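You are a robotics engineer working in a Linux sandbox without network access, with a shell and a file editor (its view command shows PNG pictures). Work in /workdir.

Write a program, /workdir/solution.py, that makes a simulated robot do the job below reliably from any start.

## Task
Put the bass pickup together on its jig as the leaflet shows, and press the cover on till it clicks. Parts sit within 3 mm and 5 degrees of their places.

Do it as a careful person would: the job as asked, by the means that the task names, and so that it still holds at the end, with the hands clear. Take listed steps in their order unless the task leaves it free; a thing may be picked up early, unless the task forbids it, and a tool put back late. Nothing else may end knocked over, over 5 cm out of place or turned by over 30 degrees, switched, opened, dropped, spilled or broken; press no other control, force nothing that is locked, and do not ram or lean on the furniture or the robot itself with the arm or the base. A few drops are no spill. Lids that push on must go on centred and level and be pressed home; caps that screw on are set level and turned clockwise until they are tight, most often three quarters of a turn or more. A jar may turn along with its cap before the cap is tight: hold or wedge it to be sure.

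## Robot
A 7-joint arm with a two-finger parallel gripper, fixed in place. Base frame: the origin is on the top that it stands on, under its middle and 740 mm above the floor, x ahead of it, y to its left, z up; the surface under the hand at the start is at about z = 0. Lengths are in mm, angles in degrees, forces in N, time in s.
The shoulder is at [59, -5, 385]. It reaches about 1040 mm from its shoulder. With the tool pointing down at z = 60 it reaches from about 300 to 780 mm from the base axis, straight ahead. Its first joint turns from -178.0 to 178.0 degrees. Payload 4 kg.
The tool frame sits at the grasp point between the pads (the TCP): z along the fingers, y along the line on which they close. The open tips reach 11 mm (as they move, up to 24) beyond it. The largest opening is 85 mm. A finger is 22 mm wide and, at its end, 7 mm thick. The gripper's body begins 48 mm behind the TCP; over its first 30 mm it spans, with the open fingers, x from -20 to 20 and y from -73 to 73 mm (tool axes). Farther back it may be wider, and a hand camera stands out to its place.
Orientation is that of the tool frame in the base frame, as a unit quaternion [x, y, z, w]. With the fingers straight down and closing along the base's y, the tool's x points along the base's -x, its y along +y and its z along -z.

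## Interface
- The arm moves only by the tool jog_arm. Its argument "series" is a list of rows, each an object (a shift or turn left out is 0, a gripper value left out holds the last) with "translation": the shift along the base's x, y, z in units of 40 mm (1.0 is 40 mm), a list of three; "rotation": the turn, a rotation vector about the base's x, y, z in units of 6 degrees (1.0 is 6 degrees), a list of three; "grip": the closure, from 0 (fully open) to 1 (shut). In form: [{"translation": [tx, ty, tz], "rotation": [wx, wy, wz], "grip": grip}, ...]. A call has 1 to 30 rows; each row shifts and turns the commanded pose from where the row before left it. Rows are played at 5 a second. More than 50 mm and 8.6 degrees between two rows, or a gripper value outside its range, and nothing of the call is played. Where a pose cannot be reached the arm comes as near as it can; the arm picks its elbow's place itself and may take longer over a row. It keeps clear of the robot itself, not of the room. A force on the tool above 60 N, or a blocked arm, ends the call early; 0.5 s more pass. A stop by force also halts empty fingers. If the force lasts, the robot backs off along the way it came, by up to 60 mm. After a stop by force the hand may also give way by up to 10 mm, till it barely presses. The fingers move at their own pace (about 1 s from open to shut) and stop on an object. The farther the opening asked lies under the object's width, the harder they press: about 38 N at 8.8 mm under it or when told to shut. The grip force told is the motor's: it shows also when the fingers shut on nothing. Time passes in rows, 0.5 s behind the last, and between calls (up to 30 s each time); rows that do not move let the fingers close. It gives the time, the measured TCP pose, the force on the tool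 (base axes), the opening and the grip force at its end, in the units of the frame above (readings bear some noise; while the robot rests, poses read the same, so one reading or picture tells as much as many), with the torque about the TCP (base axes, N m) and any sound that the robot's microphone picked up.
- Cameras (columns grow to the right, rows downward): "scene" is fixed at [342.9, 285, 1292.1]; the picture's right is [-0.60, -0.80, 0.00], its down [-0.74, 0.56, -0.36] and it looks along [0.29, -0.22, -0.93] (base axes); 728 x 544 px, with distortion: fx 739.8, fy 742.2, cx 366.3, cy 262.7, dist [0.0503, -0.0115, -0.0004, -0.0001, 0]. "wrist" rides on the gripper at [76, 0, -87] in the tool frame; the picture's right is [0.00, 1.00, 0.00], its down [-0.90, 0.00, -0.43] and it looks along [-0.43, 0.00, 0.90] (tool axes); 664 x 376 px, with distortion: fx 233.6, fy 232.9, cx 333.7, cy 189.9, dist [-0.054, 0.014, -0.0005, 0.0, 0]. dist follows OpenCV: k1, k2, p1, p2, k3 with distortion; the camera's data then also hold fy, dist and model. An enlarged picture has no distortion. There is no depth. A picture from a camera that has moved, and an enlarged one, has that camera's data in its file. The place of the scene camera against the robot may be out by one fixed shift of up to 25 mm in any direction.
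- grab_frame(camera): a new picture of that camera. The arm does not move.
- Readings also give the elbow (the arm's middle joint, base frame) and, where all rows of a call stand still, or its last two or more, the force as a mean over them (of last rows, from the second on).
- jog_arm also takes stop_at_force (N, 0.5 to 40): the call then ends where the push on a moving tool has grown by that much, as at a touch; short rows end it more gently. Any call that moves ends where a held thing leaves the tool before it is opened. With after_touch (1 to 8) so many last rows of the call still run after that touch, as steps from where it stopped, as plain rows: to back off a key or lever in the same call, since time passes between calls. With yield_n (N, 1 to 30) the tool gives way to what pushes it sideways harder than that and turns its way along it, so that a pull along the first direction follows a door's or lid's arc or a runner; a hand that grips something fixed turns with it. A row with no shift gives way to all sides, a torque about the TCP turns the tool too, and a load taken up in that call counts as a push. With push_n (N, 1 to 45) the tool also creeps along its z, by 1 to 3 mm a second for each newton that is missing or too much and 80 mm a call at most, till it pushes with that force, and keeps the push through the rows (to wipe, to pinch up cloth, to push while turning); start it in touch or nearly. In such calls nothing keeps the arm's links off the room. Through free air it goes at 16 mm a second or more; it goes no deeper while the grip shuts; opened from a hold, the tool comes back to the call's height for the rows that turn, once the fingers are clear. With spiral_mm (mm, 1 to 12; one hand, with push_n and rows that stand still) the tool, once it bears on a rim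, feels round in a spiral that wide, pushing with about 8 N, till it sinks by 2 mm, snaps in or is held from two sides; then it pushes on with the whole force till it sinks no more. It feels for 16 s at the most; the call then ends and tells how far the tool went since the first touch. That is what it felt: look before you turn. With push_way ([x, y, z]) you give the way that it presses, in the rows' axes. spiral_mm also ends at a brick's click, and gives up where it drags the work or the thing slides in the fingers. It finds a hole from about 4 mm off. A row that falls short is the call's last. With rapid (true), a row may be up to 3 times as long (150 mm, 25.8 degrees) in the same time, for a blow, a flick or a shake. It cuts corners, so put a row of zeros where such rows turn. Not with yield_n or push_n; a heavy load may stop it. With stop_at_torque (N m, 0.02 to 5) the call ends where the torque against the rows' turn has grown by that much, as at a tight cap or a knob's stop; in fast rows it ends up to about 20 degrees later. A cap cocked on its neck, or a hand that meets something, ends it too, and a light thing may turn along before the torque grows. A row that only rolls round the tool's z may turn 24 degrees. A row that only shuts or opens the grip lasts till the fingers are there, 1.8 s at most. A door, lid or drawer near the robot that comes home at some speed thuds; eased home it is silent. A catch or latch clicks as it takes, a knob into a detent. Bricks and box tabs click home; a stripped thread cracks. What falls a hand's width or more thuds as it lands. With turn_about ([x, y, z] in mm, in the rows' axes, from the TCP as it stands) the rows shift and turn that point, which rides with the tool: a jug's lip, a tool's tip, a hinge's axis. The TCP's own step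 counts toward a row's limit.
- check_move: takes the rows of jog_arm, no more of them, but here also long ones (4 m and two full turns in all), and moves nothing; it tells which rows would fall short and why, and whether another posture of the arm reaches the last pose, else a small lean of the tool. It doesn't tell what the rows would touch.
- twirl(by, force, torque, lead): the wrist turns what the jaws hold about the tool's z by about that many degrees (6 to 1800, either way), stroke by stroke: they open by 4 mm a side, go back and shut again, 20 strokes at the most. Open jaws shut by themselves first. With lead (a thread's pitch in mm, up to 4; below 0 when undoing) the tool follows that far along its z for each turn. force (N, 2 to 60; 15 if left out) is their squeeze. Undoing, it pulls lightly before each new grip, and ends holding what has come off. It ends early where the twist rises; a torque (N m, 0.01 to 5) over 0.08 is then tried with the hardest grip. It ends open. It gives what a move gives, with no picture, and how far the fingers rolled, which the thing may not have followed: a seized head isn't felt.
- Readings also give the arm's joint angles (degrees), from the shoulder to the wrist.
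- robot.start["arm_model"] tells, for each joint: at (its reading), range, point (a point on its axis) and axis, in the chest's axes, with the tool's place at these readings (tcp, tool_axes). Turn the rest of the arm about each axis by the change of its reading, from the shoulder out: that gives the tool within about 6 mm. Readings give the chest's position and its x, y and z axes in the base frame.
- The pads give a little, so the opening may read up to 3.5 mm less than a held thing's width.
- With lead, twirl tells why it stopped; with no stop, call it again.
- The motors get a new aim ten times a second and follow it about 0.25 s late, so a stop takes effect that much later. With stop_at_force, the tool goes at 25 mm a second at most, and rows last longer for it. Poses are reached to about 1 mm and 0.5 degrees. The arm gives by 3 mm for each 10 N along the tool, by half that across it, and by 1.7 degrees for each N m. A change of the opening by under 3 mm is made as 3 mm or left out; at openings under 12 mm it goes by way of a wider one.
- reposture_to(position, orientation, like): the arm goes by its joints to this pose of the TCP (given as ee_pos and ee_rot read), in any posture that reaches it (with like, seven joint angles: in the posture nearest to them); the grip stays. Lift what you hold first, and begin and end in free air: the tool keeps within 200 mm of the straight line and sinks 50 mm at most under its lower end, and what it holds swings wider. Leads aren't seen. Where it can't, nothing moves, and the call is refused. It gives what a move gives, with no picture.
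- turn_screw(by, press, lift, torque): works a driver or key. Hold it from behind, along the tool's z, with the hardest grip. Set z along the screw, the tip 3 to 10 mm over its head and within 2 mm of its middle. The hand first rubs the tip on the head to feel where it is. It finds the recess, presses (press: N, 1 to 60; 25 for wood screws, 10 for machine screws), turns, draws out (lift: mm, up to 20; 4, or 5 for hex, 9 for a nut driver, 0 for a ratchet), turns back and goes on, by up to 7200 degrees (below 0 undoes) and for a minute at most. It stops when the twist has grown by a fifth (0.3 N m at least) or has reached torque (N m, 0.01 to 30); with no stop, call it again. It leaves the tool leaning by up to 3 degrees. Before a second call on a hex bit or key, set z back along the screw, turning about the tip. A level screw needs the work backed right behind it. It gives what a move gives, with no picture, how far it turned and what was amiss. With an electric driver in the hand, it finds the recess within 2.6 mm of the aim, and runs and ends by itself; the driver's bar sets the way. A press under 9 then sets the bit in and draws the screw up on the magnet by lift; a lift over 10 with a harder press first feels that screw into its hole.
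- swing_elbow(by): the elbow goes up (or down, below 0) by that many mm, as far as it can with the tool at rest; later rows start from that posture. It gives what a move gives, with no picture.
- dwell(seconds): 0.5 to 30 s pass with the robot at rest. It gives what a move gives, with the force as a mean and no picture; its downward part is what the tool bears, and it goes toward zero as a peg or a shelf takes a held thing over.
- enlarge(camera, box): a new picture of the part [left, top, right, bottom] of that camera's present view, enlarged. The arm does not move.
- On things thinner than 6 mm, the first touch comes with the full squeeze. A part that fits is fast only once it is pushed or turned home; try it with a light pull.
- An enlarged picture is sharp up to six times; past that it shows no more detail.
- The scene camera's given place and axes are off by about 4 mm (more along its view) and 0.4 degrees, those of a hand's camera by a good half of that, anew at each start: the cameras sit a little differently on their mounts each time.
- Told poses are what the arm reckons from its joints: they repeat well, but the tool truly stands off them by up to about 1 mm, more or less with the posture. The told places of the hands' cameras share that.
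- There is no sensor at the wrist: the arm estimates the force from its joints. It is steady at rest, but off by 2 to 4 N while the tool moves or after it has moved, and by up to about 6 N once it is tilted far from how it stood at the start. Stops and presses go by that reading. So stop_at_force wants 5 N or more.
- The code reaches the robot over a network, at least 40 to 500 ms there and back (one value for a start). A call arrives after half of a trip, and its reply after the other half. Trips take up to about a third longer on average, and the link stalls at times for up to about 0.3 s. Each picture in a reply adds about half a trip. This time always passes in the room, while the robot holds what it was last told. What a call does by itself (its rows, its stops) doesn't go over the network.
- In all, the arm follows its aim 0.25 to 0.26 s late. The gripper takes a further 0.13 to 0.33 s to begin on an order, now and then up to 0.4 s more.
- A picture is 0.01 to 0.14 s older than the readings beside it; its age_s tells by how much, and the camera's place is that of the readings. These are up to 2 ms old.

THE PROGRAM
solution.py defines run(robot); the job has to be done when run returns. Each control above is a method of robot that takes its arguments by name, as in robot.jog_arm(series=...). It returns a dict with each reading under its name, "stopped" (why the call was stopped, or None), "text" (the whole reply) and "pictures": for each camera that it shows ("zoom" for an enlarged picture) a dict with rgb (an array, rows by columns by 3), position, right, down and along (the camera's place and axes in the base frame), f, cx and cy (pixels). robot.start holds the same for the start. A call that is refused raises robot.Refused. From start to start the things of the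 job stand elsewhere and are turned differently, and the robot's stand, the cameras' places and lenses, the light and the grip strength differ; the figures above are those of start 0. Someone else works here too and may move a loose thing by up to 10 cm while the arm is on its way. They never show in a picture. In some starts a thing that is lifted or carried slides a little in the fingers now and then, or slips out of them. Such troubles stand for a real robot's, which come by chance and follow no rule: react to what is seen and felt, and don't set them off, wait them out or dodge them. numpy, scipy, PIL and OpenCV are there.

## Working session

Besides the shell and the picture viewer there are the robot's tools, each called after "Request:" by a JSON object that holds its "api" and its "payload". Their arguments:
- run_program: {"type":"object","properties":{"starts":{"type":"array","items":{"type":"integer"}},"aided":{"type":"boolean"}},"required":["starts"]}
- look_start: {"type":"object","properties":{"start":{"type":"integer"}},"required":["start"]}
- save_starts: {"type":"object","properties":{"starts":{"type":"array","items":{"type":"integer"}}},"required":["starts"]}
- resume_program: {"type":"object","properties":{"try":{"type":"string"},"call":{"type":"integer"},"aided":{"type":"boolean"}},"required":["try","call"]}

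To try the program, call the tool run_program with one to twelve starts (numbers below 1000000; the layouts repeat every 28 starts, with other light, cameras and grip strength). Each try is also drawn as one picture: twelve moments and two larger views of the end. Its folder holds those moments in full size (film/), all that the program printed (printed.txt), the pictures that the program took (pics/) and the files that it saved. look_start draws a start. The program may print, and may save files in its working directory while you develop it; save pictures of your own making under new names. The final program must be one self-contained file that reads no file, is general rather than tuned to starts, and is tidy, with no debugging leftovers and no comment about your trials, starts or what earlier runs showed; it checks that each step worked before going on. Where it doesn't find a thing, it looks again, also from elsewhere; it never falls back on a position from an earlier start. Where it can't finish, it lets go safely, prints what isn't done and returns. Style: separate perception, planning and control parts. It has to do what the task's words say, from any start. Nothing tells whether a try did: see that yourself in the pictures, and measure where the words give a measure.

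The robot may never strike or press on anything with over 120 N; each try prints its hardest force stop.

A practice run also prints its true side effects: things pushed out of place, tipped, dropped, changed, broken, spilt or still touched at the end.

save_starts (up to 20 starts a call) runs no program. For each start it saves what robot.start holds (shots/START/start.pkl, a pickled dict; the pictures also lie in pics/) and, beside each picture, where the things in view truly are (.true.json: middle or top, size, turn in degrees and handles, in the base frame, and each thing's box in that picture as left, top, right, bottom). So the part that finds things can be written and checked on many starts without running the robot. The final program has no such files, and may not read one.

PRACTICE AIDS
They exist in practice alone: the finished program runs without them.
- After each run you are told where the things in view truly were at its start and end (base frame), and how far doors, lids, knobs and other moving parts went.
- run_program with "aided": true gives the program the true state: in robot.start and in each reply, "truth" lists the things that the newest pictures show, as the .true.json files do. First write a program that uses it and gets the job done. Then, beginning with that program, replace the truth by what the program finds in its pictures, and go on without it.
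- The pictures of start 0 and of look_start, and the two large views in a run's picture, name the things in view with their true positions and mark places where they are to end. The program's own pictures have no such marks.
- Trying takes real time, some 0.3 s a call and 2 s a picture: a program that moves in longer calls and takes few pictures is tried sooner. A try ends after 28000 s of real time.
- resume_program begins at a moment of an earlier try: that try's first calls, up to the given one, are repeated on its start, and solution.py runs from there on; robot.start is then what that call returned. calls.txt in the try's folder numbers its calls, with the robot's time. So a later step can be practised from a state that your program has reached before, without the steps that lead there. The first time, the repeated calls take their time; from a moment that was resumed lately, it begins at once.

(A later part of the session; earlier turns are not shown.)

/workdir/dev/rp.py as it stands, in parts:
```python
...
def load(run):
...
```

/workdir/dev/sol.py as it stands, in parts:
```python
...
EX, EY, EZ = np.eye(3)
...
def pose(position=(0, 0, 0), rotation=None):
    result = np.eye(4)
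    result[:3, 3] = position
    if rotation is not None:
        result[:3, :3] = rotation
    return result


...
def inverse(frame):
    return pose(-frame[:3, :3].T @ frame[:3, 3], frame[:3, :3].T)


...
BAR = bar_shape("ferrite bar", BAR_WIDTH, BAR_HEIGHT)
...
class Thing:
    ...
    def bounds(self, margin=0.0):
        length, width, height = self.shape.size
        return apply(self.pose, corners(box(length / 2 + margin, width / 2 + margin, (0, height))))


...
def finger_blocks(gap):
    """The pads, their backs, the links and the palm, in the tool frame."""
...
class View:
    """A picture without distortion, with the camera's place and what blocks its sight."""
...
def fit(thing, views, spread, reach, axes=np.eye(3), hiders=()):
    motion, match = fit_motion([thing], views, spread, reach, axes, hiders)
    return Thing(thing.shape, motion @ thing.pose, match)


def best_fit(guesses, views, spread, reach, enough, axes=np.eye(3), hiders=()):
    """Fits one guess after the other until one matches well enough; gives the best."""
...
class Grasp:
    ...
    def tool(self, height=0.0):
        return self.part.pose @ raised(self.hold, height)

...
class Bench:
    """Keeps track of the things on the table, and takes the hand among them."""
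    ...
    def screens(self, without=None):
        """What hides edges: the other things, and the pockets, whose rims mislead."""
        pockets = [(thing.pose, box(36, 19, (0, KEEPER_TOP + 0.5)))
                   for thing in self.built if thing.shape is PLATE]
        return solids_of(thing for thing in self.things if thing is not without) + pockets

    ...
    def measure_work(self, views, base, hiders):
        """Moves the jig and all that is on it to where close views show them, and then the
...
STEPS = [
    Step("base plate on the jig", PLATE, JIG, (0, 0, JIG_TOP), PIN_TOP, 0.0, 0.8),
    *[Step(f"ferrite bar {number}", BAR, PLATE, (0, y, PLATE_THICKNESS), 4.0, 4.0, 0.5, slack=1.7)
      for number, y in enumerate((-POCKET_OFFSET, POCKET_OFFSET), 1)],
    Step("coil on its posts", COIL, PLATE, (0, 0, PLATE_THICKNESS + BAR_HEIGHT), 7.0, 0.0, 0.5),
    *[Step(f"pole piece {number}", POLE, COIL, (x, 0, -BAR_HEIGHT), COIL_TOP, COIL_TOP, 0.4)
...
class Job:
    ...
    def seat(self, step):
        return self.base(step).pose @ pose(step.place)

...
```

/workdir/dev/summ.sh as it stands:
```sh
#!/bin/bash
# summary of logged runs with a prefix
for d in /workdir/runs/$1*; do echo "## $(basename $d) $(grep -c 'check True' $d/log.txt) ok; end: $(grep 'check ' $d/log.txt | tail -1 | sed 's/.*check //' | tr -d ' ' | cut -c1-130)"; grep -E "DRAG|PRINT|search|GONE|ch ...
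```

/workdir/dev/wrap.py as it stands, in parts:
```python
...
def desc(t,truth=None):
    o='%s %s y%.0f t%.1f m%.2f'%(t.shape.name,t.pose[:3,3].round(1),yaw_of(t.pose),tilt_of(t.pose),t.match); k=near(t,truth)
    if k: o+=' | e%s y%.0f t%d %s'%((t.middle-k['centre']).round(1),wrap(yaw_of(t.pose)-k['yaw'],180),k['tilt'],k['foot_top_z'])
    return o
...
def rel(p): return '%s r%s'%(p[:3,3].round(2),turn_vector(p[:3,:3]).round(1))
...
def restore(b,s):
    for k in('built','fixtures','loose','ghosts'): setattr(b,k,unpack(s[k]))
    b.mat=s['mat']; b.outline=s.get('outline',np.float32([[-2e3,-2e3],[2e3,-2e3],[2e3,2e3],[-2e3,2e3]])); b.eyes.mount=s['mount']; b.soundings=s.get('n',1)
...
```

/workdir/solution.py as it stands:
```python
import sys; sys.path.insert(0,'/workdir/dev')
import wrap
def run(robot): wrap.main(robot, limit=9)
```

Request:
{"api": "run_program", "payload": {"starts": [22,26,168,169,170,172,174,175,177,179,180,181], "aided": true}}

```text
start 22: the program ran to its end; ended at 814 s after 438 calls; force stops 0; side effects: none; picture: runs/052_start22/film.png
truly, at the start (base frame, mm): pickup base plate middle [637.0, 7.0, 19.0], turned 106.0 degrees; ferrite bar middle [831.0, -37.0, 18.0], turned -157.0 degrees; ferrite bar middle [815.0, 0.0, 18.0], turned -157.0 degrees; pole piece middle [702.0, -10.0, 13.0], turned 172.0 degrees; pole piece middle [318.0, -104.0, 13.0], turned -110.0 degrees; pole piece middle [678.0, -212.0, 13.0], turned -22.0 degrees; pole piece middle [356.0, -62.0, 13.0], turned -74.0 degrees; wound coil middle [616.0, -12.0, 7.0], turned -67.0 degrees; pickup cover middle [502.0, -80.0, 12.0], turned 69.0 degrees; drilled block middle [465.0, 25.0, 7.0], turned 180.0 degrees
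truly, at the end (base frame, mm): pickup base plate middle [645.0, -140.0, 29.0], turned 180.0 degrees; pole piece middle [617.0, -140.0, 35.0], turned 168.0 degrees; pole piece middle [655.0, -141.0, 35.0], turned -102.0 degrees; pole piece middle [674.0, -141.0, 35.0], turned -25.0 degrees; pole piece middle [636.0, -140.0, 35.0], turned -55.0 degrees; wound coil middle [645.0, -140.0, 37.0], turned 0.0 degrees; pickup cover middle [645.0, -140.0, 34.0], turned 0.0 degrees; leaflet middle [679.0, -390.0, 133.0], turned -168.0 degrees; parts rest middle [836.0, -51.0, 8.0], turned -157.0 degrees; drilled block middle [465.0, 25.0, 7.0], turned 180.0 degrees

start 26: the program ran to its end; ended at 594 s after 388 calls; force stops 0; side effects: none; picture: runs/052_start26/film.png
truly, at the start (base frame, mm): pickup base plate middle [551.0, 3.0, 9.0], turned 167.0 degrees; ferrite bar middle [781.0, -31.0, 18.0], turned -177.0 degrees; ferrite bar middle [779.0, 9.0, 18.0], turned -177.0 degrees; pole piece middle [649.0, -23.0, 13.0], turned -124.0 degrees; pole piece middle [668.0, 83.0, 13.0], turned 137.0 degrees; pole piece middle [559.0, -62.0, 13.0], turned 143.0 degrees; pole piece middle [647.0, 46.0, 13.0], turned 58.0 degrees; wound coil middle [222.0, 25.0, 7.0], turned 124.0 degrees; pickup cover middle [406.0, -96.0, 12.0], turned 72.0 degrees; leaflet middle [571.0, -301.0, 133.0], turned 173.0 degrees
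truly, at the end (base frame, mm): pickup base plate middle [595.0, -140.0, 29.0], turned -180.0 degrees; pole piece middle [567.0, -140.0, 35.0], turned -124.0 degrees; pole piece middle [624.0, -140.0, 35.0], turned 126.0 degrees; pole piece middle [605.0, -140.0, 35.0], turned 147.0 degrees; pole piece middle [586.0, -141.0, 35.0], turned 56.0 degrees; wound coil middle [595.0, -140.0, 37.0], turned 180.0 degrees; pickup cover middle [595.0, -140.0, 34.0], turned 0.0 degrees; leaflet middle [571.0, -301.0, 133.0], turned 173.0 degrees; parts rest middle [782.0, -46.0, 8.0], turned -177.0 degrees; drilled block middle [415.0, 25.0, 7.0], turned 180.0 degrees

start 168: the program ran to its end; ended at 634 s after 382 calls; force stops 0; side effects: none; picture: runs/052_start168/film.png
truly, at the start (base frame, mm): pickup base plate middle [704.0, 116.0, 12.0], turned 52.0 degrees; ferrite bar middle [808.0, 67.0, 18.0], turned 179.0 degrees; ferrite bar middle [808.0, 107.0, 18.0], turned 179.0 degrees; pole piece middle [439.0, -30.0, 13.0], turned 9.0 degrees; pole piece middle [615.0, 53.0, 13.0], turned -152.0 degrees; pole piece middle [541.0, -165.0, 13.0], turned 51.0 degrees; pole piece middle [680.0, -141.0, 13.0], turned 152.0 degrees; wound coil middle [569.0, 40.0, 7.0], turned 77.0 degrees; pickup cover middle [385.0, -136.0, 12.0], turned 32.0 degrees; drilled block middle [465.0, 75.0, 7.0], turned 180.0 degrees
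truly, at the end (base frame, mm): pickup base plate middle [645.0, -90.0, 29.0], turned 0.0 degrees; pole piece middle [636.0, -90.0, 35.0], turned 11.0 degrees; pole piece middle [655.0, -90.0, 35.0], turned -146.0 degrees; pole piece middle [617.0, -90.0, 35.0], turned 55.0 degrees; pole piece middle [674.0, -90.0, 35.0], turned -125.0 degrees; wound coil middle [646.0, -90.0, 37.0], turned 0.0 degrees; pickup cover middle [645.0, -90.0, 34.0], turned 0.0 degrees; leaflet middle [670.0, -332.0, 133.0], turned -174.0 degrees; parts rest middle [808.0, 52.0, 8.0], turned 179.0 degrees; drilled block middle [465.0, 75.0, 7.0], turned 180.0 degrees

start 169: the program ran to its end; ended at 793 s after 502 calls; force stops 0; side effects: none; picture: runs/052_start169/film.png
truly, at the start (base frame, mm): pickup base plate middle [688.0, -176.0, 18.0], turned 99.0 degrees; ferrite bar middle [670.0, -53.0, 18.0], turned -149.0 degrees; ferrite bar middle [649.0, -19.0, 18.0], turned -149.0 degrees; pole piece middle [314.0, -49.0, 13.0], turned -49.0 degrees; pole piece middle [364.0, -188.0, 13.0], turned 168.0 degrees; pole piece middle [415.0, -13.0, 13.0], turned -135.0 degrees; pole piece middle [501.0, -53.0, 13.0], turned 91.0 degrees; wound coil middle [447.0, 59.0, 7.0], turned 0.0 degrees; pickup cover middle [243.0, -189.0, 12.0], turned -104.0 degrees; leaflet middle [522.0, -398.0, 133.0], turned -175.0 degrees; parts rest middle [678.0, -66.0, 8.0], turned -149.0 degrees; drilled block middle [315.0, 25.0, 7.0], turned 180.0 degrees
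truly, at the end (base frame, mm): pickup base plate middle [495.0, -140.0, 29.0], turned 180.0 degrees; pole piece middle [523.0, -141.0, 35.0], turned 152.0 degrees; pole piece middle [466.0, -140.0, 35.0], turned -174.0 degrees; pole piece middle [485.0, -140.0, 35.0], turned -134.0 degrees; pole piece middle [504.0, -140.0, 35.0], turned 92.0 degrees; wound coil middle [494.0, -140.0, 37.0], turned 0.0 degrees; pickup cover middle [495.0, -140.0, 34.0], turned 0.0 degrees; leaflet middle [522.0, -398.0, 133.0], turned -175.0 degrees; parts rest middle [678.0, -66.0, 8.0], turned -149.0 degrees; drilled block middle [315.0, 25.0, 7.0], turned 180.0 degrees
base plate on the jig: the part slipped out of the fingers
ferrite bar 2: the part slipped out of the fingers
pole piece 3: the part slipped out of the fingers

start 170: the program ran to its end; ended at 575 s after 368 calls; force stops 0; side effects: none; picture: runs/052_start170/film.png
truly, at the start (base frame, mm): pickup base plate middle [688.0, 2.0, 9.0], turned 128.0 degrees; ferrite bar middle [835.0, 26.0, 18.0], turned -174.0 degrees; ferrite bar middle [831.0, 66.0, 18.0], turned -174.0 degrees; pole piece middle [393.0, 28.0, 13.0], turned -28.0 degrees; pole piece middle [556.0, 66.0, 13.0], turned -69.0 degrees; pole piece middle [509.0, -192.0, 13.0], turned -126.0 degrees; pole piece middle [421.0, -208.0, 13.0], turned 153.0 degrees; wound coil middle [584.0, -36.0, 7.0], turned 167.0 degrees; pickup cover middle [383.0, -119.0, 12.0], turned 170.0 degrees; leaflet middle [684.0, -345.0, 133.0], turned -174.0 degrees; stop tailpiece middle [95.0, -365.0, 8.0], turned 176.0 degrees; black pickup middle [105.0, -225.0, 13.0], turned -178.0 degrees
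truly, at the end (base frame, mm): pickup base plate middle [645.0, -140.0, 29.0], turned -180.0 degrees; pole piece middle [636.0, -141.0, 35.0], turned -35.0 degrees; pole piece middle [673.0, -140.0, 35.0], turned -76.0 degrees; pole piece middle [655.0, -140.0, 35.0], turned -103.0 degrees; pole piece middle [617.0, -140.0, 35.0], turned -166.0 degrees; wound coil middle [645.0, -141.0, 37.0], turned -180.0 degrees; pickup cover middle [645.0, -140.0, 34.0], turned -180.0 degrees; leaflet middle [684.0, -345.0, 133.0], turned -174.0 degrees; parts rest middle [837.0, 11.0, 8.0], turned -174.0 degrees; drilled block middle [482.0, 58.0, 7.0], turned 173.0 degrees

start 172: the program ran to its end; ended at 725 s after 416 calls; force stops 0; side effects: none; picture: runs/052_start172/film.png
truly, at the start (base frame, mm): pickup base plate middle [411.0, 466.0, 9.0], turned -49.0 degrees; ferrite bar middle [584.0, 615.0, 18.0], turned -134.0 degrees; ferrite bar middle [555.0, 643.0, 18.0], turned -134.0 degrees; pole piece middle [505.0, 531.0, 13.0], turned -147.0 degrees; pole piece middle [323.0, 118.0, 13.0], turned 125.0 degrees; pole piece middle [227.0, 290.0, 13.0], turned -138.0 degrees; pole piece middle [319.0, 179.0, 13.0], turned 142.0 degrees; wound coil middle [354.0, 255.0, 7.0], turned 10.0 degrees; pickup cover middle [460.0, 197.0, 12.0], turned 9.0 degrees; leaflet middle [668.0, 135.0, 133.0], turned -140.0 degrees; drilled block middle [311.0, 346.0, 7.0], turned -135.0 degrees
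truly, at the end (base frame, mm): pickup base plate middle [556.0, 357.0, 29.0], turned -135.0 degrees; pole piece middle [562.0, 364.0, 35.0], turned -146.0 degrees; pole piece middle [576.0, 377.0, 35.0], turned 147.0 degrees; pole piece middle [535.0, 337.0, 35.0], turned -146.0 degrees; pole piece middle [549.0, 350.0, 35.0], turned 154.0 degrees; wound coil middle [555.0, 357.0, 37.0], turned 45.0 degrees; pickup cover middle [556.0, 357.0, 34.0], turned 45.0 degrees; leaflet middle [668.0, 135.0, 133.0], turned -140.0 degrees; drilled block middle [311.0, 346.0, 7.0], turned -135.0 degrees; parts rest middle [594.0, 605.0, 8.0], turned -134.0 degrees

start 174: the program ran to its end; ended at 726 s after 387 calls; force stops 0; side effects: none; picture: runs/052_start174/film.png
truly, at the start (base frame, mm): pickup base plate middle [727.0, 35.0, 13.0], turned -27.0 degrees; ferrite bar middle [840.0, 31.0, 18.0], turned 179.0 degrees; ferrite bar middle [840.0, 71.0, 18.0], turned 179.0 degrees; pole piece middle [440.0, 133.0, 13.0], turned 135.0 degrees; pole piece middle [328.0, -73.0, 13.0], turned 177.0 degrees; pole piece middle [516.0, -10.0, 13.0], turned -22.0 degrees; pole piece middle [608.0, 132.0, 13.0], turned 100.0 degrees; wound coil middle [635.0, 27.0, 7.0], turned -110.0 degrees; pickup cover middle [425.0, -66.0, 12.0], turned -63.0 degrees; drilled block middle [465.0, 75.0, 7.0], turned -180.0 degrees
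truly, at the end (base frame, mm): pickup base plate middle [645.0, -90.0, 29.0], turned 0.0 degrees; pole piece middle [674.0, -91.0, 35.0], turned 123.0 degrees; pole piece middle [617.0, -90.0, 35.0], turned -169.0 degrees; pole piece middle [636.0, -90.0, 35.0], turned -13.0 degrees; pole piece middle [655.0, -90.0, 35.0], turned 75.0 degrees; wound coil middle [645.0, -90.0, 37.0], turned 180.0 degrees; pickup cover middle [645.0, -90.0, 34.0], turned -1.0 degrees; leaflet middle [699.0, -302.0, 133.0], turned -170.0 degrees; parts rest middle [839.0, 16.0, 8.0], turned 179.0 degrees; drilled block middle [465.0, 75.0, 7.0], turned -180.0 degrees

start 175: the program ran to its end; ended at 765 s after 371 calls; force stops 0; side effects: none; picture: runs/052_start175/film.png
truly, at the start (base frame, mm): pickup base plate middle [490.0, -441.0, 9.0], turned 63.0 degrees; ferrite bar middle [556.0, -567.0, 18.0], turned 139.0 degrees; ferrite bar middle [582.0, -536.0, 18.0], turned 139.0 degrees; pole piece middle [411.0, -545.0, 13.0], turned -130.0 degrees; pole piece middle [251.0, -176.0, 13.0], turned -57.0 degrees; pole piece middle [135.0, -394.0, 13.0], turned -175.0 degrees; pole piece middle [165.0, -452.0, 13.0], turned -29.0 degrees; wound coil middle [393.0, -386.0, 7.0], turned -161.0 degrees; pickup cover middle [95.0, -229.0, 12.0], turned 159.0 degrees; drilled block middle [311.0, -276.0, 7.0], turned 135.0 degrees
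truly, at the end (base frame, mm): pickup base plate middle [322.0, -520.0, 29.0], turned 135.0 degrees; pole piece middle [301.0, -500.0, 35.0], turned -36.0 degrees; pole piece middle [341.0, -541.0, 35.0], turned -56.0 degrees; pole piece middle [328.0, -527.0, 35.0], turned -146.0 degrees; pole piece middle [315.0, -513.0, 35.0], turned -56.0 degrees; wound coil middle [321.0, -520.0, 37.0], turned 135.0 degrees; pickup cover middle [322.0, -520.0, 34.0], turned 134.0 degrees; leaflet middle [128.0, -615.0, 133.0], turned 132.0 degrees; parts rest middle [546.0, -578.0, 8.0], turned 139.0 degrees; drilled block middle [311.0, -276.0, 7.0], turned 135.0 degrees

start 177: the program ran to its end; ended at 948 s after 523 calls; force stops 0; side effects: none; picture: runs/052_start177/film.png
truly, at the start (base frame, mm): pickup base plate middle [692.0, -46.0, 9.0], turned 161.0 degrees; ferrite bar middle [848.0, -27.0, 18.0], turned 175.0 degrees; ferrite bar middle [851.0, 13.0, 18.0], turned 175.0 degrees; pole piece middle [321.0, -23.0, 13.0], turned -169.0 degrees; pole piece middle [654.0, 41.0, 13.0], turned 33.0 degrees; pole piece middle [360.0, 64.0, 13.0], turned 97.0 degrees; pole piece middle [559.0, 18.0, 13.0], turned -138.0 degrees; wound coil middle [531.0, -45.0, 7.0], turned -159.0 degrees; pickup cover middle [287.0, -128.0, 12.0], turned -60.0 degrees; leaflet middle [683.0, -354.0, 133.0], turned -170.0 degrees; black pickup middle [105.0, -225.0, 13.0], turned -178.0 degrees
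truly, at the end (base frame, mm): pickup base plate middle [645.0, -140.0, 29.0], turned 180.0 degrees; pole piece middle [674.0, -140.0, 35.0], turned -169.0 degrees; pole piece middle [655.0, -140.0, 35.0], turned 34.0 degrees; pole piece middle [636.0, -140.0, 35.0], turned 79.0 degrees; pole piece middle [617.0, -140.0, 35.0], turned -147.0 degrees; wound coil middle [645.0, -140.0, 37.0], turned 180.0 degrees; pickup cover middle [645.0, -140.0, 34.0], turned 0.0 degrees; leaflet middle [683.0, -354.0, 133.0], turned -170.0 degrees; parts rest middle [846.0, -42.0, 8.0], turned 175.0 degrees; drilled block middle [465.0, 25.0, 7.0], turned 180.0 degrees
base plate on the jig: the part slipped out of the fingers

start 179: the program ran to its end; ended at 691 s after 367 calls; force stops 0; side effects: none; picture: runs/052_start179/film.png
truly, at the start (base frame, mm): pickup base plate middle [747.0, -8.0, 9.0], turned -126.0 degrees; ferrite bar middle [832.0, -47.0, 18.0], turned 145.0 degrees; ferrite bar middle [856.0, -14.0, 18.0], turned 145.0 degrees; pole piece middle [431.0, -246.0, 13.0], turned 84.0 degrees; pole piece middle [643.0, 23.0, 13.0], turned -142.0 degrees; pole piece middle [635.0, -38.0, 13.0], turned 95.0 degrees; pole piece middle [403.0, -63.0, 13.0], turned 177.0 degrees; wound coil middle [310.0, 2.0, 7.0], turned -49.0 degrees; pickup cover middle [436.0, -159.0, 12.0], turned -27.0 degrees; drilled block middle [465.0, 25.0, 7.0], turned 180.0 degrees; parts rest middle [824.0, -59.0, 8.0], turned 145.0 degrees
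truly, at the end (base frame, mm): pickup base plate middle [645.0, -140.0, 29.0], turned 180.0 degrees; pole piece middle [674.0, -140.0, 35.0], turned 101.0 degrees; pole piece middle [617.0, -141.0, 35.0], turned -145.0 degrees; pole piece middle [636.0, -141.0, 35.0], turned 102.0 degrees; pole piece middle [655.0, -140.0, 35.0], turned -169.0 degrees; wound coil middle [645.0, -140.0, 37.0], turned 0.0 degrees; pickup cover middle [645.0, -140.0, 34.0], turned 0.0 degrees; leaflet middle [678.0, -377.0, 133.0], turned 174.0 degrees; parts rest middle [824.0, -59.0, 8.0], turned 145.0 degrees; drilled block middle [465.0, 25.0, 7.0], turned 180.0 degrees

start 180: the program ran to its end; ended at 730 s after 386 calls; force stops 0; side effects: none; picture: runs/052_start180/film.png
truly, at the start (base frame, mm): pickup base plate middle [629.0, -27.0, 9.0], turned -123.0 degrees; ferrite bar middle [794.0, 4.0, 18.0], turned -176.0 degrees; ferrite bar middle [791.0, 44.0, 18.0], turned -176.0 degrees; pole piece middle [514.0, -83.0, 13.0], turned -130.0 degrees; pole piece middle [547.0, 50.0, 13.0], turned -106.0 degrees; pole piece middle [451.0, -103.0, 13.0], turned 62.0 degrees; pole piece middle [547.0, -19.0, 13.0], turned -152.0 degrees; wound coil middle [386.0, -122.0, 7.0], turned 125.0 degrees; pickup cover middle [468.0, -209.0, 12.0], turned 179.0 degrees; drilled block middle [415.0, 25.0, 7.0], turned 180.0 degrees
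truly, at the end (base frame, mm): pickup base plate middle [595.0, -140.0, 29.0], turned 180.0 degrees; pole piece middle [624.0, -141.0, 35.0], turned -80.0 degrees; pole piece middle [605.0, -140.0, 35.0], turned -102.0 degrees; pole piece middle [567.0, -140.0, 35.0], turned 81.0 degrees; pole piece middle [586.0, -140.0, 35.0], turned -144.0 degrees; wound coil middle [596.0, -140.0, 37.0], turned -180.0 degrees; pickup cover middle [595.0, -140.0, 34.0], turned 180.0 degrees; leaflet middle [648.0, -384.0, 133.0], turned -172.0 degrees; parts rest middle [795.0, -11.0, 8.0], turned -176.0 degrees; drilled block middle [415.0, 25.0, 7.0], turned 180.0 degrees

start 181: the program ran to its end; ended at 661 s after 377 calls; force stops 0; side effects: none; picture: runs/052_start181/film.png
truly, at the start (base frame, mm): pickup base plate middle [644.0, -196.0, 21.0], turned -94.0 degrees; ferrite bar middle [710.0, -142.0, 18.0], turned 130.0 degrees; ferrite bar middle [741.0, -116.0, 18.0], turned 130.0 degrees; pole piece middle [455.0, 121.0, 13.0], turned -16.0 degrees; pole piece middle [563.0, 22.0, 13.0], turned -62.0 degrees; pole piece middle [368.0, 311.0, 13.0], turned -143.0 degrees; pole piece middle [582.0, -39.0, 13.0], turned 145.0 degrees; wound coil middle [595.0, 110.0, 7.0], turned 46.0 degrees; pickup cover middle [653.0, 37.0, 12.0], turned -154.0 degrees; drilled block middle [488.0, 184.0, 7.0], turned 135.0 degrees; parts rest middle [699.0, -152.0, 8.0], turned 130.0 degrees; leaflet middle [366.0, -250.0, 133.0], turned 141.0 degrees
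truly, at the end (base frame, mm): pickup base plate middle [499.0, -60.0, 29.0], turned -45.0 degrees; pole piece middle [505.0, -66.0, 35.0], turned -82.0 degrees; pole piece middle [492.0, -53.0, 35.0], turned -103.0 degrees; pole piece middle [519.0, -80.0, 35.0], turned 123.0 degrees; pole piece middle [478.0, -40.0, 35.0], turned 101.0 degrees; wound coil middle [499.0, -60.0, 37.0], turned -45.0 degrees; pickup cover middle [499.0, -60.0, 34.0], turned 135.0 degrees; leaflet middle [366.0, -250.0, 133.0], turned 141.0 degrees; parts rest middle [699.0, -152.0, 8.0], turned 130.0 degrees; drilled block middle [488.0, 184.0, 7.0], turned 135.0 degrees
```

```bash
cd /workdir && cp dev/plain_v8.py solution.py && dev/summ.sh 052 200
```

```text
## 052_start168 9 ok; end: Truepla[20,37]bar[22,30]bar[22,30]pie[22,48]pie[22,48]pie[22,48]pie[22,48]coi[30,44]cov[22,47]
## 052_start169 9 ok; end: Truepla[20,37]bar[22,30]bar[22,30]pie[22,48]pie[22,48]pie[22,48]pie[22,48]coi[30,44]cov[22,47]
 53  119 PRINT base plate on the jig: the part slipped out of the fingers
 67  136 search [ 544. -151.   44.] -> base plate [ 554.7 -156.7   24.8] y153 t10.5 m0.88 | e[-0.2  1.8 -5.2] y0 t12 [16.0, 50.0]
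159  269 PRINT ferrite bar 2: the part slipped out of the fingers
173  287 search [595. -94.  39.] -> ferrite bar [620.7 -80.4   8.3] y23 t1.6 m0.89 | e[-0.3 -0.5  0.3] y0 t0 [8.0, 16.0]
342  542 PRINT pole piece 3: the part slipped out of the fingers
357  560 search [364. -68.  50.] -> fallen pole piece [325.  -47.6   0. ] y-48 t0.0 m0.87 | e[ 1.  -0.6  0. ] y84 t90 [0.0, 8.0]
414  654 park [385.  -0.  26. -48.   0.  61.]
429  674 search [460. -19.  14.] -> pole piece [459.1 -18.2   0. ] y0 t0.0 m0.83 | e[-0.9 -0.2  0. ] y42 t180 [0.0, 26.0]
## 052_start170 9 ok; end: Truepla[20,37]bar[22,30]bar[22,30]pie[22,48]pie[22,48]pie[22,48]pie[22,48]coi[30,44]cov[22,47]
## 052_start172 9 ok; end: Truepla[20,37]bar[22,30]bar[22,30]pie[22,48]pie[22,48]pie[22,48]pie[22,48]coi[30,44]cov[22,47]
178  342 look_again GONE coil [353.5 255.7   0.3] y10 t4.7 m0.72 | e[94.5 31.2  0.1] y1 t0 [0.0, 14.0]
187  356 search [354. 255.   7.] -> coil [259.  222.7   1. ] y9 t1.9 m0.76 | e[-0.1 -1.1  0.8] y0 t0 [0.0, 14.0]
## 052_start174 9 ok; end: Truepla[20,37]bar[22,30]bar[22,30]pie[22,48]pie[22,48]pie[22,48]pie[22,48]coi[30,44]cov[22,47]
150  306 look_again GONE coil [637.1  26.6   1. ] y70 t5.2 m0.82 | e[-44.5 -69.2   0.7] y1 t0 [0.0, 14.0]
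159  325 search [636.  27.   8.] -> coil [681.5  94.7   0.5] y70 t1.5 m0.84 | e[ 0.7 -1.3  0.3] y1 t0 [0.0, 14.0]
## 052_start175 9 ok; end: Truepla[20,37]bar[22,30]bar[22,30]pie[22,48]pie[22,48]pie[22,48]pie[22,48]coi[30,44]cov[22,47]
## 052_start177 9 ok; end: Truepla[20,37]bar[22,30]bar[22,30]pie[22,48]pie[22,48]pie[22,48]pie[22,48]coi[30,44]cov[22,47]
113  289 PRINT base plate on the jig: the part slipped out of the fingers
124  303 check False pla[20, 37]
173  429 survey mat 266 jig(644,-139,0 t0 m0.99) leaf(666,-258,1 t62 m0.93) part(846,-39,0 t0 m0.74) dril(464,26,0 t0 m0.83) base(664,-102,19 t1 m0.95) coil(531,-45,1 t4 m0.89) cove(286,-127,0 t0 m0.9
173  429 search [ 658. -115.   45.] -> base plate [ 664.6 -102.1   19.7] y173 t1.7 m0.95 | e[-0.4  0.8 -6.3] y-0 t0 [20.0, 37.0]
## 052_start179 9 ok; end: Truepla[20,37]bar[22,30]bar[22,30]pie[22,48]pie[22,48]pie[22,48]pie[22,48]coi[30,44]cov[22,47]
## 052_start180 9 ok; end: Truepla[20,37]bar[22,30]bar[22,30]pie[22,48]pie[22,48]pie[22,48]pie[22,48]coi[30,44]cov[22,47]
## 052_start181 9 ok; end: Truepla[20,37]bar[22,30]bar[22,30]pie[22,48]pie[22,48]pie[22,48]pie[22,48]coi[30,44]cov[22,47]
## 052_start22 9 ok; end: Truepla[20,37]bar[22,30]bar[22,30]pie[22,48]pie[22,48]pie[22,48]pie[22,48]coi[30,44]cov[22,47]
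205  434 park [460. -28.  23.  -0.   0.  -0.]
219  452 search [ 465. -219.    6.] -> coil [ 481.1 -228.7   -0.7] y151 t3.2 m0.84 | e[-0.7  0.6 -0.9] y0 t0 [0.0, 14.0]
## 052_start26 9 ok; end: Truepla[20,37]bar[22,30]bar[22,30]pie[22,48]pie[22,48]pie[22,48]pie[22,48]coi[30,44]cov[22,47]
```

```bash
cd /workdir && echo 26; sed -n 100,200p runs/051_start26/calls.txt | awk '{printf "%s:%s:%s ", $1,$2,substr($4,1,5)}'; echo; echo 22;  sed -n 170,250p runs/051_start22/calls.txt | awk '{printf "%s:%s:%s ", $1,$2,substr($4,1,5)}'; echo; ls runs/051_start26/pics | grep png | tr '\n' ' '
```

```text
26
100:182.9:jog_a 101:184.1:jog_a 102:185.1:jog_a 103:187.0:jog_a 104:188.6:jog_a 105:189.4:jog_a 106:191.0:jog_a 107:193.0:jog_a 108:193.7:jog_a 109:196.1:jog_a 110:196.2:enlar 111:198.6:jog_a 112:198.7:enlar 113:202.6:check 114:205.1:jog_a 115:205.1:enlar 116:207.6:jog_a 117:207.7:enlar 118:209.9:jog_a 119:210.7:jog_a 120:212.2:jog_a 121:213.2:jog_a 122:214.2:jog_a 123:216.0:jog_a 124:217.3:jog_a 125:218.1:jog_a 126:219.1:jog_a 127:219.4:check 128:226.2:jog_a 129:231.7:jog_a 130:232.8:jog_a 131:233.8:jog_a 132:234.8:jog_a 133:236.3:jog_a 134:237.8:jog_a 135:238.5:jog_a 136:240.2:jog_a 137:242.0:jog_a 138:242.8:jog_a 139:249.4:jog_a 140:251.2:jog_a 141:251.3:grab_ 142:251.5:enlar 143:255.8:jog_a 144:255.8:grab_ 145:256.0:enlar 146:259.2:jog_a 147:259.3:grab_ 148:259.4:enlar 149:285.5:check 150:292.2:jog_a 151:295.3:jog_a 152:295.4:enlar 153:297.9:jog_a 154:298.0:enlar 155:298.8:check 156:298.9:check 157:299.0:check 158:299.1:check 159:299.1:check 160:299.2:check 161:299.9:check 162:300.0:check 163:300.1:check 164:300.3:check 165:300.4:check 166:300.5:check 167:304.3:jog_a 168:304.4:enlar 169:306.8:jog_a 170:306.9:enlar 171:308.4:jog_a 172:309.1:jog_a 173:310.8:jog_a 174:311.7:jog_a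 175:312.7:jog_a 176:313.8:jog_a 177:314.8:jog_a 178:315.7:jog_a 179:317.3:jog_a 180:319.0:jog_a 181:319.8:jog_a 182:320.7:jog_a 183:320.9:check 184:327.5:jog_a 185:329.1:jog_a 186:330.1:jog_a 187:331.1:jog_a 188:332.1:jog_a 189:333.9:jog_a 190:335.4:jog_a 191:336.3:jog_a 192:337.8:jog_a 193:339.2:jog_a 194:340.0:jog_a 195:343.6:jog_a 196:343.6:grab_ 197:343.8:enlar 198:347.8:jog_a 199:347.9:grab_ 200:348.0:enlar 
22
170:399.4:jog_a 171:400.3:jog_a 172:404.4:jog_a 173:404.6:grab_ 174:408.6:jog_a 175:408.8:grab_ 176:412.8:jog_a 177:412.9:grab_ 178:416.9:jog_a 179:417.1:grab_ 180:442.8:jog_a 181:444.2:jog_a 182:444.4:enlar 183:449.8:jog_a 184:450.0:enlar 185:457.2:jog_a 186:461.7:jog_a 187:461.9:enlar 188:468.6:jog_a 189:468.7:enlar 190:469.4:enlar 191:471.9:check 192:478.4:jog_a 193:478.6:enlar 194:482.0:jog_a 195:482.1:enlar 196:484.8:jog_a 197:485.2:enlar 198:487.1:jog_a 199:488.0:jog_a 200:489.4:jog_a 201:490.4:jog_a 202:491.5:jog_a 203:493.6:jog_a 204:495.2:jog_a 205:496.1:jog_a 206:497.2:jog_a 207:504.1:jog_a 208:505.4:jog_a 209:505.6:enlar 210:505.8:enlar 211:507.3:jog_a 212:508.4:jog_a 213:509.5:jog_a 214:511.1:jog_a 215:512.4:jog_a 216:513.2:jog_a 217:514.9:jog_a 218:516.6:jog_a 219:517.5:jog_a 220:519.9:jog_a 221:520.1:enlar 222:523.5:jog_a 223:523.8:enlar 224:526.3:jog_a 225:526.5:enlar 226:531.6:check 227:534.7:jog_a 228:534.9:enlar 229:538.3:jog_a 230:538.5:enlar 231:541.0:jog_a 232:541.2:enlar 233:544.0:jog_a 234:544.9:jog_a 235:546.3:jog_a 236:547.4:jog_a 237:548.5:jog_a 238:549.6:jog_a 239:550.6:jog_a 240:551.7:jog_a 241:553.8:jog_a 242:555.5:jog_a 243:556.4:jog_a 244:557.4:jog_a 245:561.7:jog_a 246:561.9:enlar 247:562.2:enlar 248:563.6:jog_a 249:564.7:jog_a 250:565.8:jog_a 
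000_scene.png 000_wrist.png 001_wrist.png 006_zoom.png 009_wrist.png 011_wrist.png 014_wrist.png 017_wrist.png 019_wrist.png 022_wrist.png 024_wrist.png 028_zoom.png 031_zoom.png 032_zoom.png 033_zoom.png 035_zoom.png 038_zoom.png 040_zoom.png 044_zoom.png 046_zoom.png 049_zoom.png 062_zoom.png 063_zoom.png 079_zoom.png 081_zoom.png 084_zoom.png 087_zoom.png 090_zoom.png 092_zoom.png 095_zoom.png 098_zoom.png 100_zoom.png 113_zoom.png 114_zoom.png 130_zoom.png 133_zoom.png 136_zoom.png 138_zoom.png 166_wrist.png 167_zoom.png 169_wrist.png 170_zoom.png 172_wrist.png 173_zoom.png 178_zoom.png 180_zoom.png 195_zoom.png 197_zoom.png 225_wrist.png 226_zoom.png 228_wrist.png 229_zoom.png 231_wrist.png 232_zoom.png 237_zoom.png 239_zoom.png 241_zoom.png 257_zoom.png 258_zoom.png 281_zoom.png 283_zoom.png 285_zoom.png 290_wrist.png 292_wrist.png 294_wrist.png 297_wrist.png 301_zoom.png 302_zoom.png 304_zoom.png 305_zoom.png 309_zoom.png 311_zoom.png 324_zoom.png 325_zoom.png 341_zoom.png 343_zoom.png 345_zoom.png 349_zoom.png 351_zoom.png 354_wrist.png 355_zoom.png 357_wrist.png 358_zoom.png 360_wrist.png 361_zoom.png 364_zoom.png 366_zoom.png 379_zoom.png 380_zoom.png 391_zoom.png 394_zoom.png 396_zoom.png 399_zoom.png 401_zoom.png 403_zoom.png 415_zoom.png 416_zoom.png 427_zoom.png 429_zoom.png 431_zoom.png 434_zoom.png 436_zoom.png 438_zoom.png 450_zoom.png 451_zoom.png 465_zoom.png 467_zoom.png 469_zoom.png 473_zoom.png 475_zoom.png 477_zoom.png 488_zoom.png 489_zoom.png 500_zoom.png 503_zoom.png 505_zoom.png 508_zoom.png 510_zoom.png 512_zoom.png 526_zoom.png 527_zoom.png 545_zoom.png 547_zoom.png 549_zoom.png 552_zoom.png 554_zoom.png 556_zoom.png 568_zoom.png 569_zoom.png 584_zoom.png 586_zoom.png 588_zoom.png 
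```

```bash
cd /workdir && python3 - <<'E'
import cv2,numpy as np,glob,json
def sheet(d,ns,out):
    T=[]
    for n in ns:
        f=glob.glob(f'{d}/{n:03d}_*.png')[0]; p=json.load(open(f[:-3]+'json'))
        im=cv2.resize(cv2.imread(f),(400,226)); cv2.putText(im,f"{n} {[int(v) for v in p['position']]}",(5,18),0,0.55,(0,255,255),1); T.append(im)
    while len(T)%4: T.append(0*T[0])
    cv2.imwrite(out,np.vstack([np.hstack(T[i:i+4]) for i in range(0,len(T),4)]))
sheet('runs/051_start26/pics',[95,98,100,130,133,136,138,167,173,178,180,195,197,226,232,237,239,241,257,281,283,285,301,305],'s26.png')
E
sed -n 200,290p runs/051_start26/calls.txt | awk '{printf "%s:%s:%s ", $1,$2,substr($4,1,5)}'
```

```text
200:348.0:enlar 201:350.9:jog_a 202:351.0:grab_ 203:351.1:enlar 204:375.2:check 205:381.8:jog_a 206:382.6:jog_a 207:382.6:enlar 208:385.9:jog_a 209:386.1:enlar 210:388.6:jog_a 211:388.7:enlar 212:390.6:jog_a 213:391.4:jog_a 214:393.1:jog_a 215:394.1:jog_a 216:395.1:jog_a 217:396.1:jog_a 218:397.1:jog_a 219:398.1:jog_a 220:399.6:jog_a 221:401.2:jog_a 222:402.0:jog_a 223:403.0:jog_a 224:409.6:jog_a 225:412.8:jog_a 226:412.8:enlar 227:412.9:enlar 228:414.2:jog_a 229:415.2:jog_a 230:416.2:jog_a 231:417.2:jog_a 232:418.2:jog_a 233:419.2:jog_a 234:420.3:jog_a 235:421.2:jog_a 236:422.2:jog_a 237:423.8:jog_a 238:425.7:jog_a 239:426.7:jog_a 240:427.7:jog_a 241:429.5:jog_a 242:431.1:jog_a 243:431.9:jog_a 244:433.4:jog_a 245:435.4:jog_a 246:436.2:jog_a 247:438.6:jog_a 248:438.6:enlar 249:441.7:jog_a 250:441.8:enlar 251:444.2:jog_a 252:444.3:enlar 253:446.9:jog_a 254:447.7:jog_a 255:448.5:jog_a 256:453.1:jog_a 257:453.2:grab_ 258:457.1:jog_a 259:457.2:grab_ 260:461.0:jog_a 261:461.1:grab_ 262:465.0:jog_a 263:465.0:grab_ 264:501.6:jog_a 265:502.4:jog_a 266:502.5:enlar 267:503.0:enlar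 268:507.2:jog_a 269:507.3:enlar 270:507.9:enlar 271:508.7:check 272:515.4:jog_a 273:518.8:jog_a 274:518.8:enlar 275:522.5:jog_a 276:522.6:enlar 277:524.7:jog_a 278:525.5:jog_a 279:527.0:jog_a 280:528.0:jog_a 281:529.0:jog_a 282:530.6:jog_a 283:532.0:jog_a 284:532.8:jog_a 285:533.7:jog_a 286:540.5:jog_a 287:545.8:jog_a 288:545.9:enlar 289:546.0:enlar 290:547.2:jog_a 
```

View /workdir/s26.png

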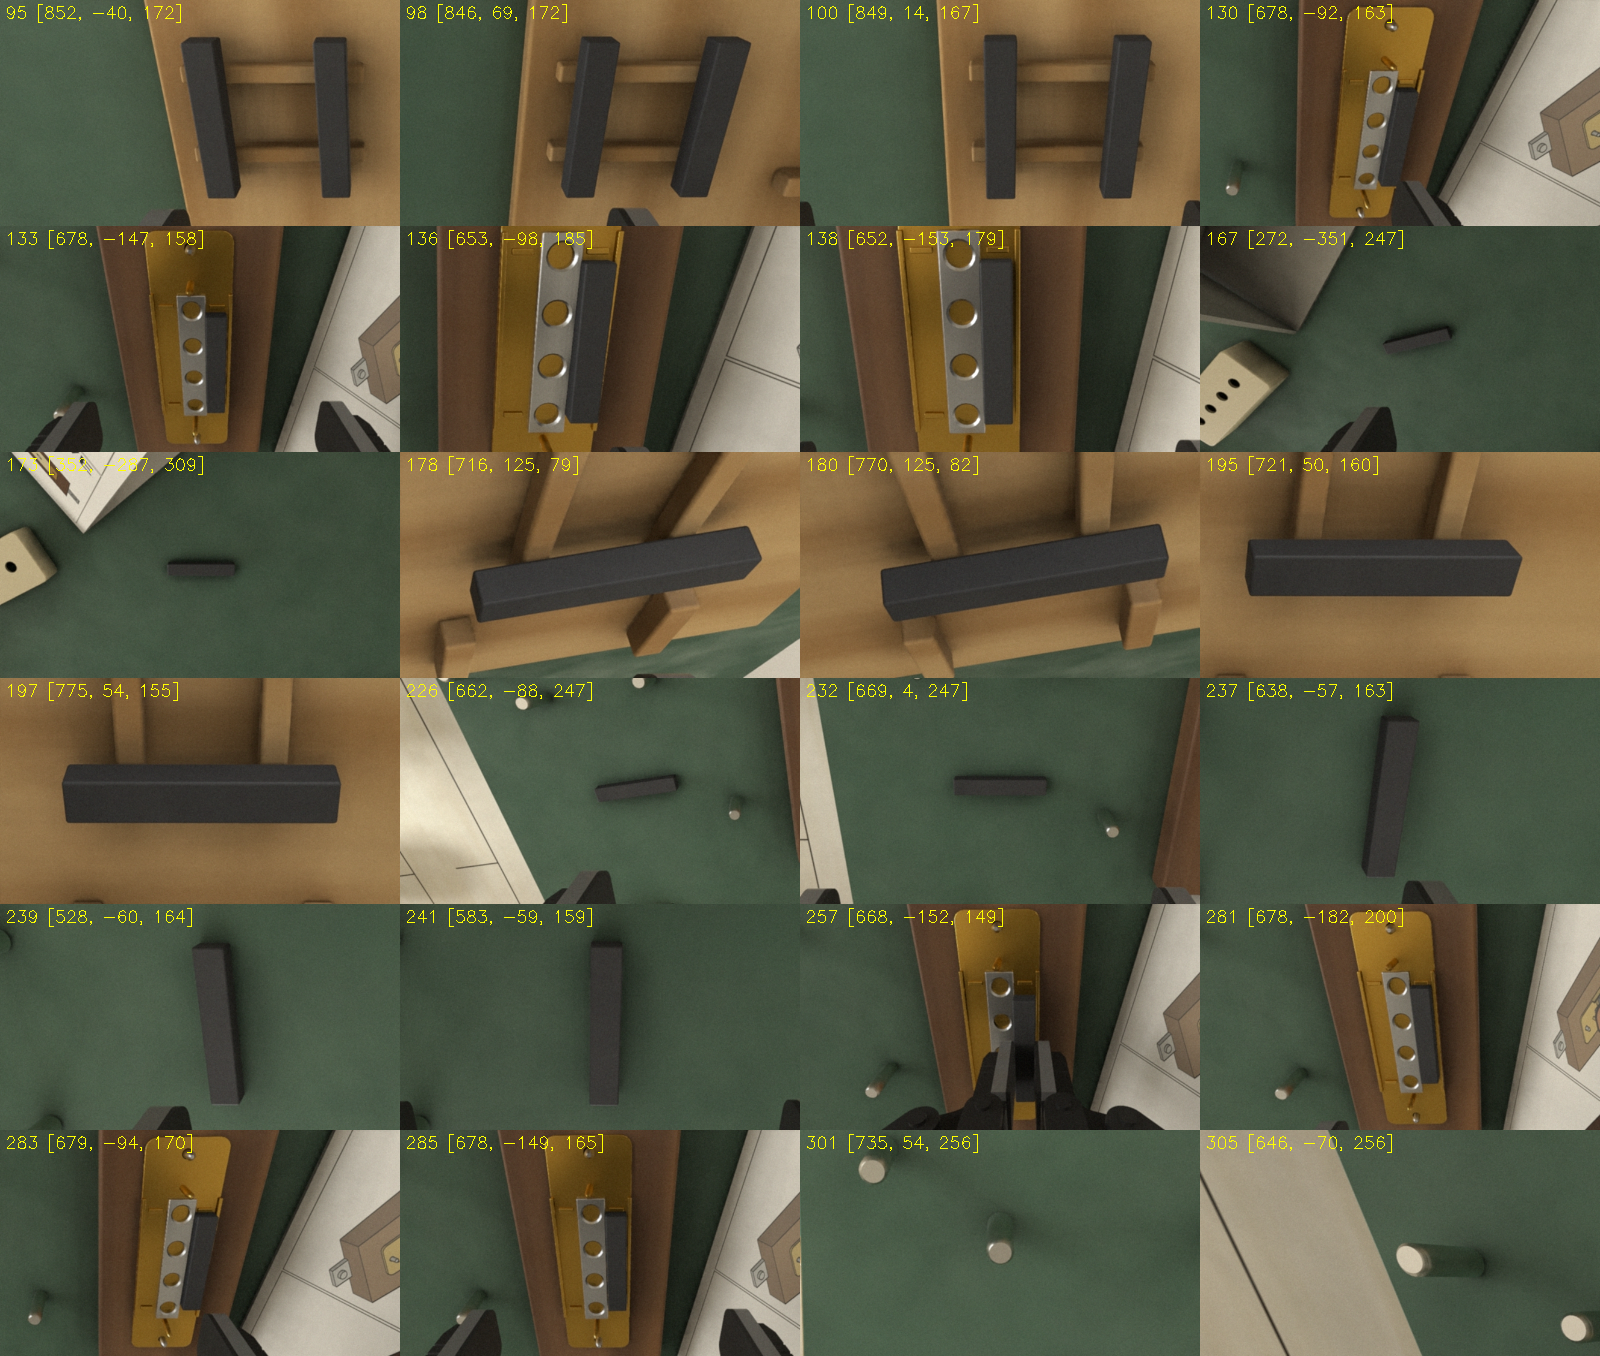

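```bash
cd /workdir && cat > dev/t24.py <<'E'
import sys,glob,json,pickle
sys.path.insert(0,'/workdir/dev')
import numpy as np,cv2
from wrap import *
d='runs/051_start26/pics'
states=pickle.load(open('runs/052_start26/states.pkl','rb'))
ins=[k for k,v in states.items() if v['tag']=='install']; print(ins)
s=states[ins[1]]
start,calls=pickle.load(open('runs/052_start26/rec.pkl','rb'))
r=calls[0][2]; tool0=pose(start['ee_pos'],Rotation.from_quat(start['ee_rot']).as_matrix())
told=inverse(tool0)@View(r['pictures']['wrist']).pose
def view(n,gap=85):
    f=glob.glob(f'{d}/{n:03d}_*.json')[0]; p=json.load(open(f)); p['rgb']=cv2.imread(f[:-4]+'png')[...,::-1]; v=View(p)
    v.tool=v.pose@inverse(told); v.pose=v.tool@s['mount']; v.hiders=[(v.tool,b) for b in finger_blocks(gap)]; return v
class B(Bench): pass
b=Bench(None,type('E',(),{})()); restore(b,s)
print([desc(t) for t in b.things])
views=[view(130),view(133)]
for step in STEPS[1:3]:
    base=b.built[1]; seat=base.pose@pose(step.place); part=Thing(BAR,seat)
    b.measure_work(views,base,part.solids); seat=base.pose@pose(step.place); hiders=b.screens()
    part = fit(Thing(step.shape, seat), views, (2, 2, 2, 2, 2, 2), 4.0, seat[:3, :3], hiders)
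    guesses = [Thing(step.shape, seat @ pose(shift * EX)) for shift in (0, -0.8, 0.8)]
    level = best_fit(guesses, views, (2, 2, 0.3, 0.01, 0.01, 2), 1.6, 0.9, seat[:3, :3], hiders)
    for p in(part,level): print(step.title,'m%.2f'%p.match,rel(inverse(seat)@p.pose),np.abs(p.bounds() - Thing(step.shape, seat).bounds()).max(0))
    v2=[view(136),view(138)]
    p=fit(Thing(step.shape, seat), v2, (2, 2, 2, 2, 2, 2), 4.0, seat[:3, :3], hiders); print('close m%.2f'%p.match,rel(inverse(seat)@p.pose))
E
python3 dev/t24.py; grep -n -A22 "===== ferrite bar 1" runs/052_start26/log.txt | cut -c1-200; python3 - <<'E'
import cv2,numpy as np
d='/workdir/runs/051_start26/pics/'
cv2.imwrite('/workdir/s26b.png',np.vstack([np.hstack([cv2.imread(d+f'{n}_zoom.png') for n in p]) for p in((130,133),(136,138))]))
E
```

```text
[32, 66, 109, 155, 195, 232, 269, 309, 349]
['jig [ 594.8 -139.8    0.4] y0 t0.0 m0.99', 'base plate [ 595.4 -139.8   20.4] y1 t0.0 m0.00', 'leaflet [ 584.  -204.9    0.9] y173 t62.9 m0.89', 'parts rest [781.9 -44.4  -0.4] y-177 t0.0 m0.87', 'drilled block [414.5  25.7   0.1] y0 t0.0 m0.66', 'coil [222.4  24.3   1. ] y125 t1.8 m0.73', 'cover [406.1 -96.3   0.5] y72 t0.0 m0.84', 'ferrite bar [778.8  10.2  12.5] y0 t6.1 m0.97', 'ferrite bar [781.1 -31.7  13.9] y-0 t16.5 m0.79', 'pole piece [646.5  46.   -0. ] y-0 t0.0 m0.78', 'pole piece [648.3 -23.    0. ] y-0 t0.0 m0.80', 'pole piece [558.4 -61.6   0. ] y-0 t0.0 m0.83', 'pole piece [667.3  83.3   0. ] y-0 t0.0 m0.95']
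ferrite bar 1 m0.94 [-2.51 -0.52 -0.83] r[ 0.4  2.6 -0.6] [2.59 0.88 2.17]
ferrite bar 1 m0.58 [1.36 0.21 0.09] r[-0.  -0.   0.8] [1.44 0.61 0.09]
close m0.89 [-0.85 -0.07  1.21] r[ 0.6  3.4 -1. ]
ferrite bar 2 m0.85 [4.72 0.96 0.43] r[-0.   1.1  0.2] [4.89 1.06 0.97]
ferrite bar 2 m0.71 [2.59 0.96 0.17] r[-0.   0.   0.2] [2.6  1.06 0.17]
close m0.77 [2.51 0.69 0.54] r[-0.1 -1.5 -0.2]
13: 66  136 ===== ferrite bar 1
14- 67  136 choose ferrite bar grip 0 end 0 cost 1.5 open 22 polar [718.   1.  40.  -1.   2.   6.]
15- 73  148 look_again ferrite bar [778.6   9.2  14. ] y3 t0.0 m0.90 | e[-0.4  0.2 -0. ] y0 t0 [14.0, 22.0] mv 1.8
16- 74  148 choose ferrite bar grip 0 end 0 cost 1.1 open 22 polar [715.   1.  41.   3.   0.   0.]
17- 80  157 look_again ferrite bar [778.6   9.2  13.9] y3 t0.0 m1.00 | e[-0.4  0.2 -0.1] y0 t0 [14.0, 22.0] mv 0.1
18- 86  165 feel 0.2 off [-0.2  0.2] F [0.3, 1.8, 0.1]
19- 88  168 shut gap 10.0 force 28.8
20- 92  174 look_at_hold m0.78 d[0.1 0.  0. ] r[0. 0. 0.] | exy [0.  0.4] foot 36.2 vs [37.0, 45.0] t0
21- 96  179 lower 1.4 at [-2.07 -1.31  2.49] r[0.  0.1 0.2]
22- 97  181 wipe want [-0.   4.8  0. ] went [ 0.3  0.8 -0.1] F [0.3, -4.2, 9.2]
23- 98  182 lower 0.8 at [-1.56 -0.26  1.89] r[-0.5  0.1 -0.1]
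24-100  185 wipe want [5.2 0.  0. ] went [ 2.1 -0.2 -0.1] F [-8.7, -1.1, 18.4]
25-109  196 inspect m0.76 [ 0.47 -0.27 -0.14] r[ 0.   0.  -0.5]
26-109  196 check True pla[20, 37] bar[22, 30]
27-109  196 ===== ferrite bar 2
28-110  196 choose ferrite bar grip 0 end 0 cost 3.6 open 22 polar [716.  -2.  41.   2. -15.  16.]
29-116  207 look_again ferrite bar [781.  -30.7  14.1] y3 t0.0 m0.95 | e[0.  0.3 0.1] y0 t0 [14.0, 22.0] mv 1.0
30-117  207 choose ferrite bar grip 0 end 0 cost 1.0 open 22 polar [718.  -2.  41.   6.   0.   0.]
31-121  213 look_again ferrite bar [781.  -30.8  14.4] y3 t0.0 m0.91 | e[0.  0.2 0.4] y0 t0 [14.0, 22.0] mv 0.3
32-130  224 feel -0.7 off [-0.1  0.1] F [0.1, 1.2, -0.1]
33-132  227 shut gap 10.0 force 28.3
34-136  232 look_at_hold m0.91 d[-0. -0.  0.] r[-0.  0. -0.] | exy [-0.1 -0.1] foot 36.2 vs [36.0, 44.0] t1
35-140  237 lower 1.5 at [-1.73  1.06  3.13] r[0.2 0.1 0.1]
```

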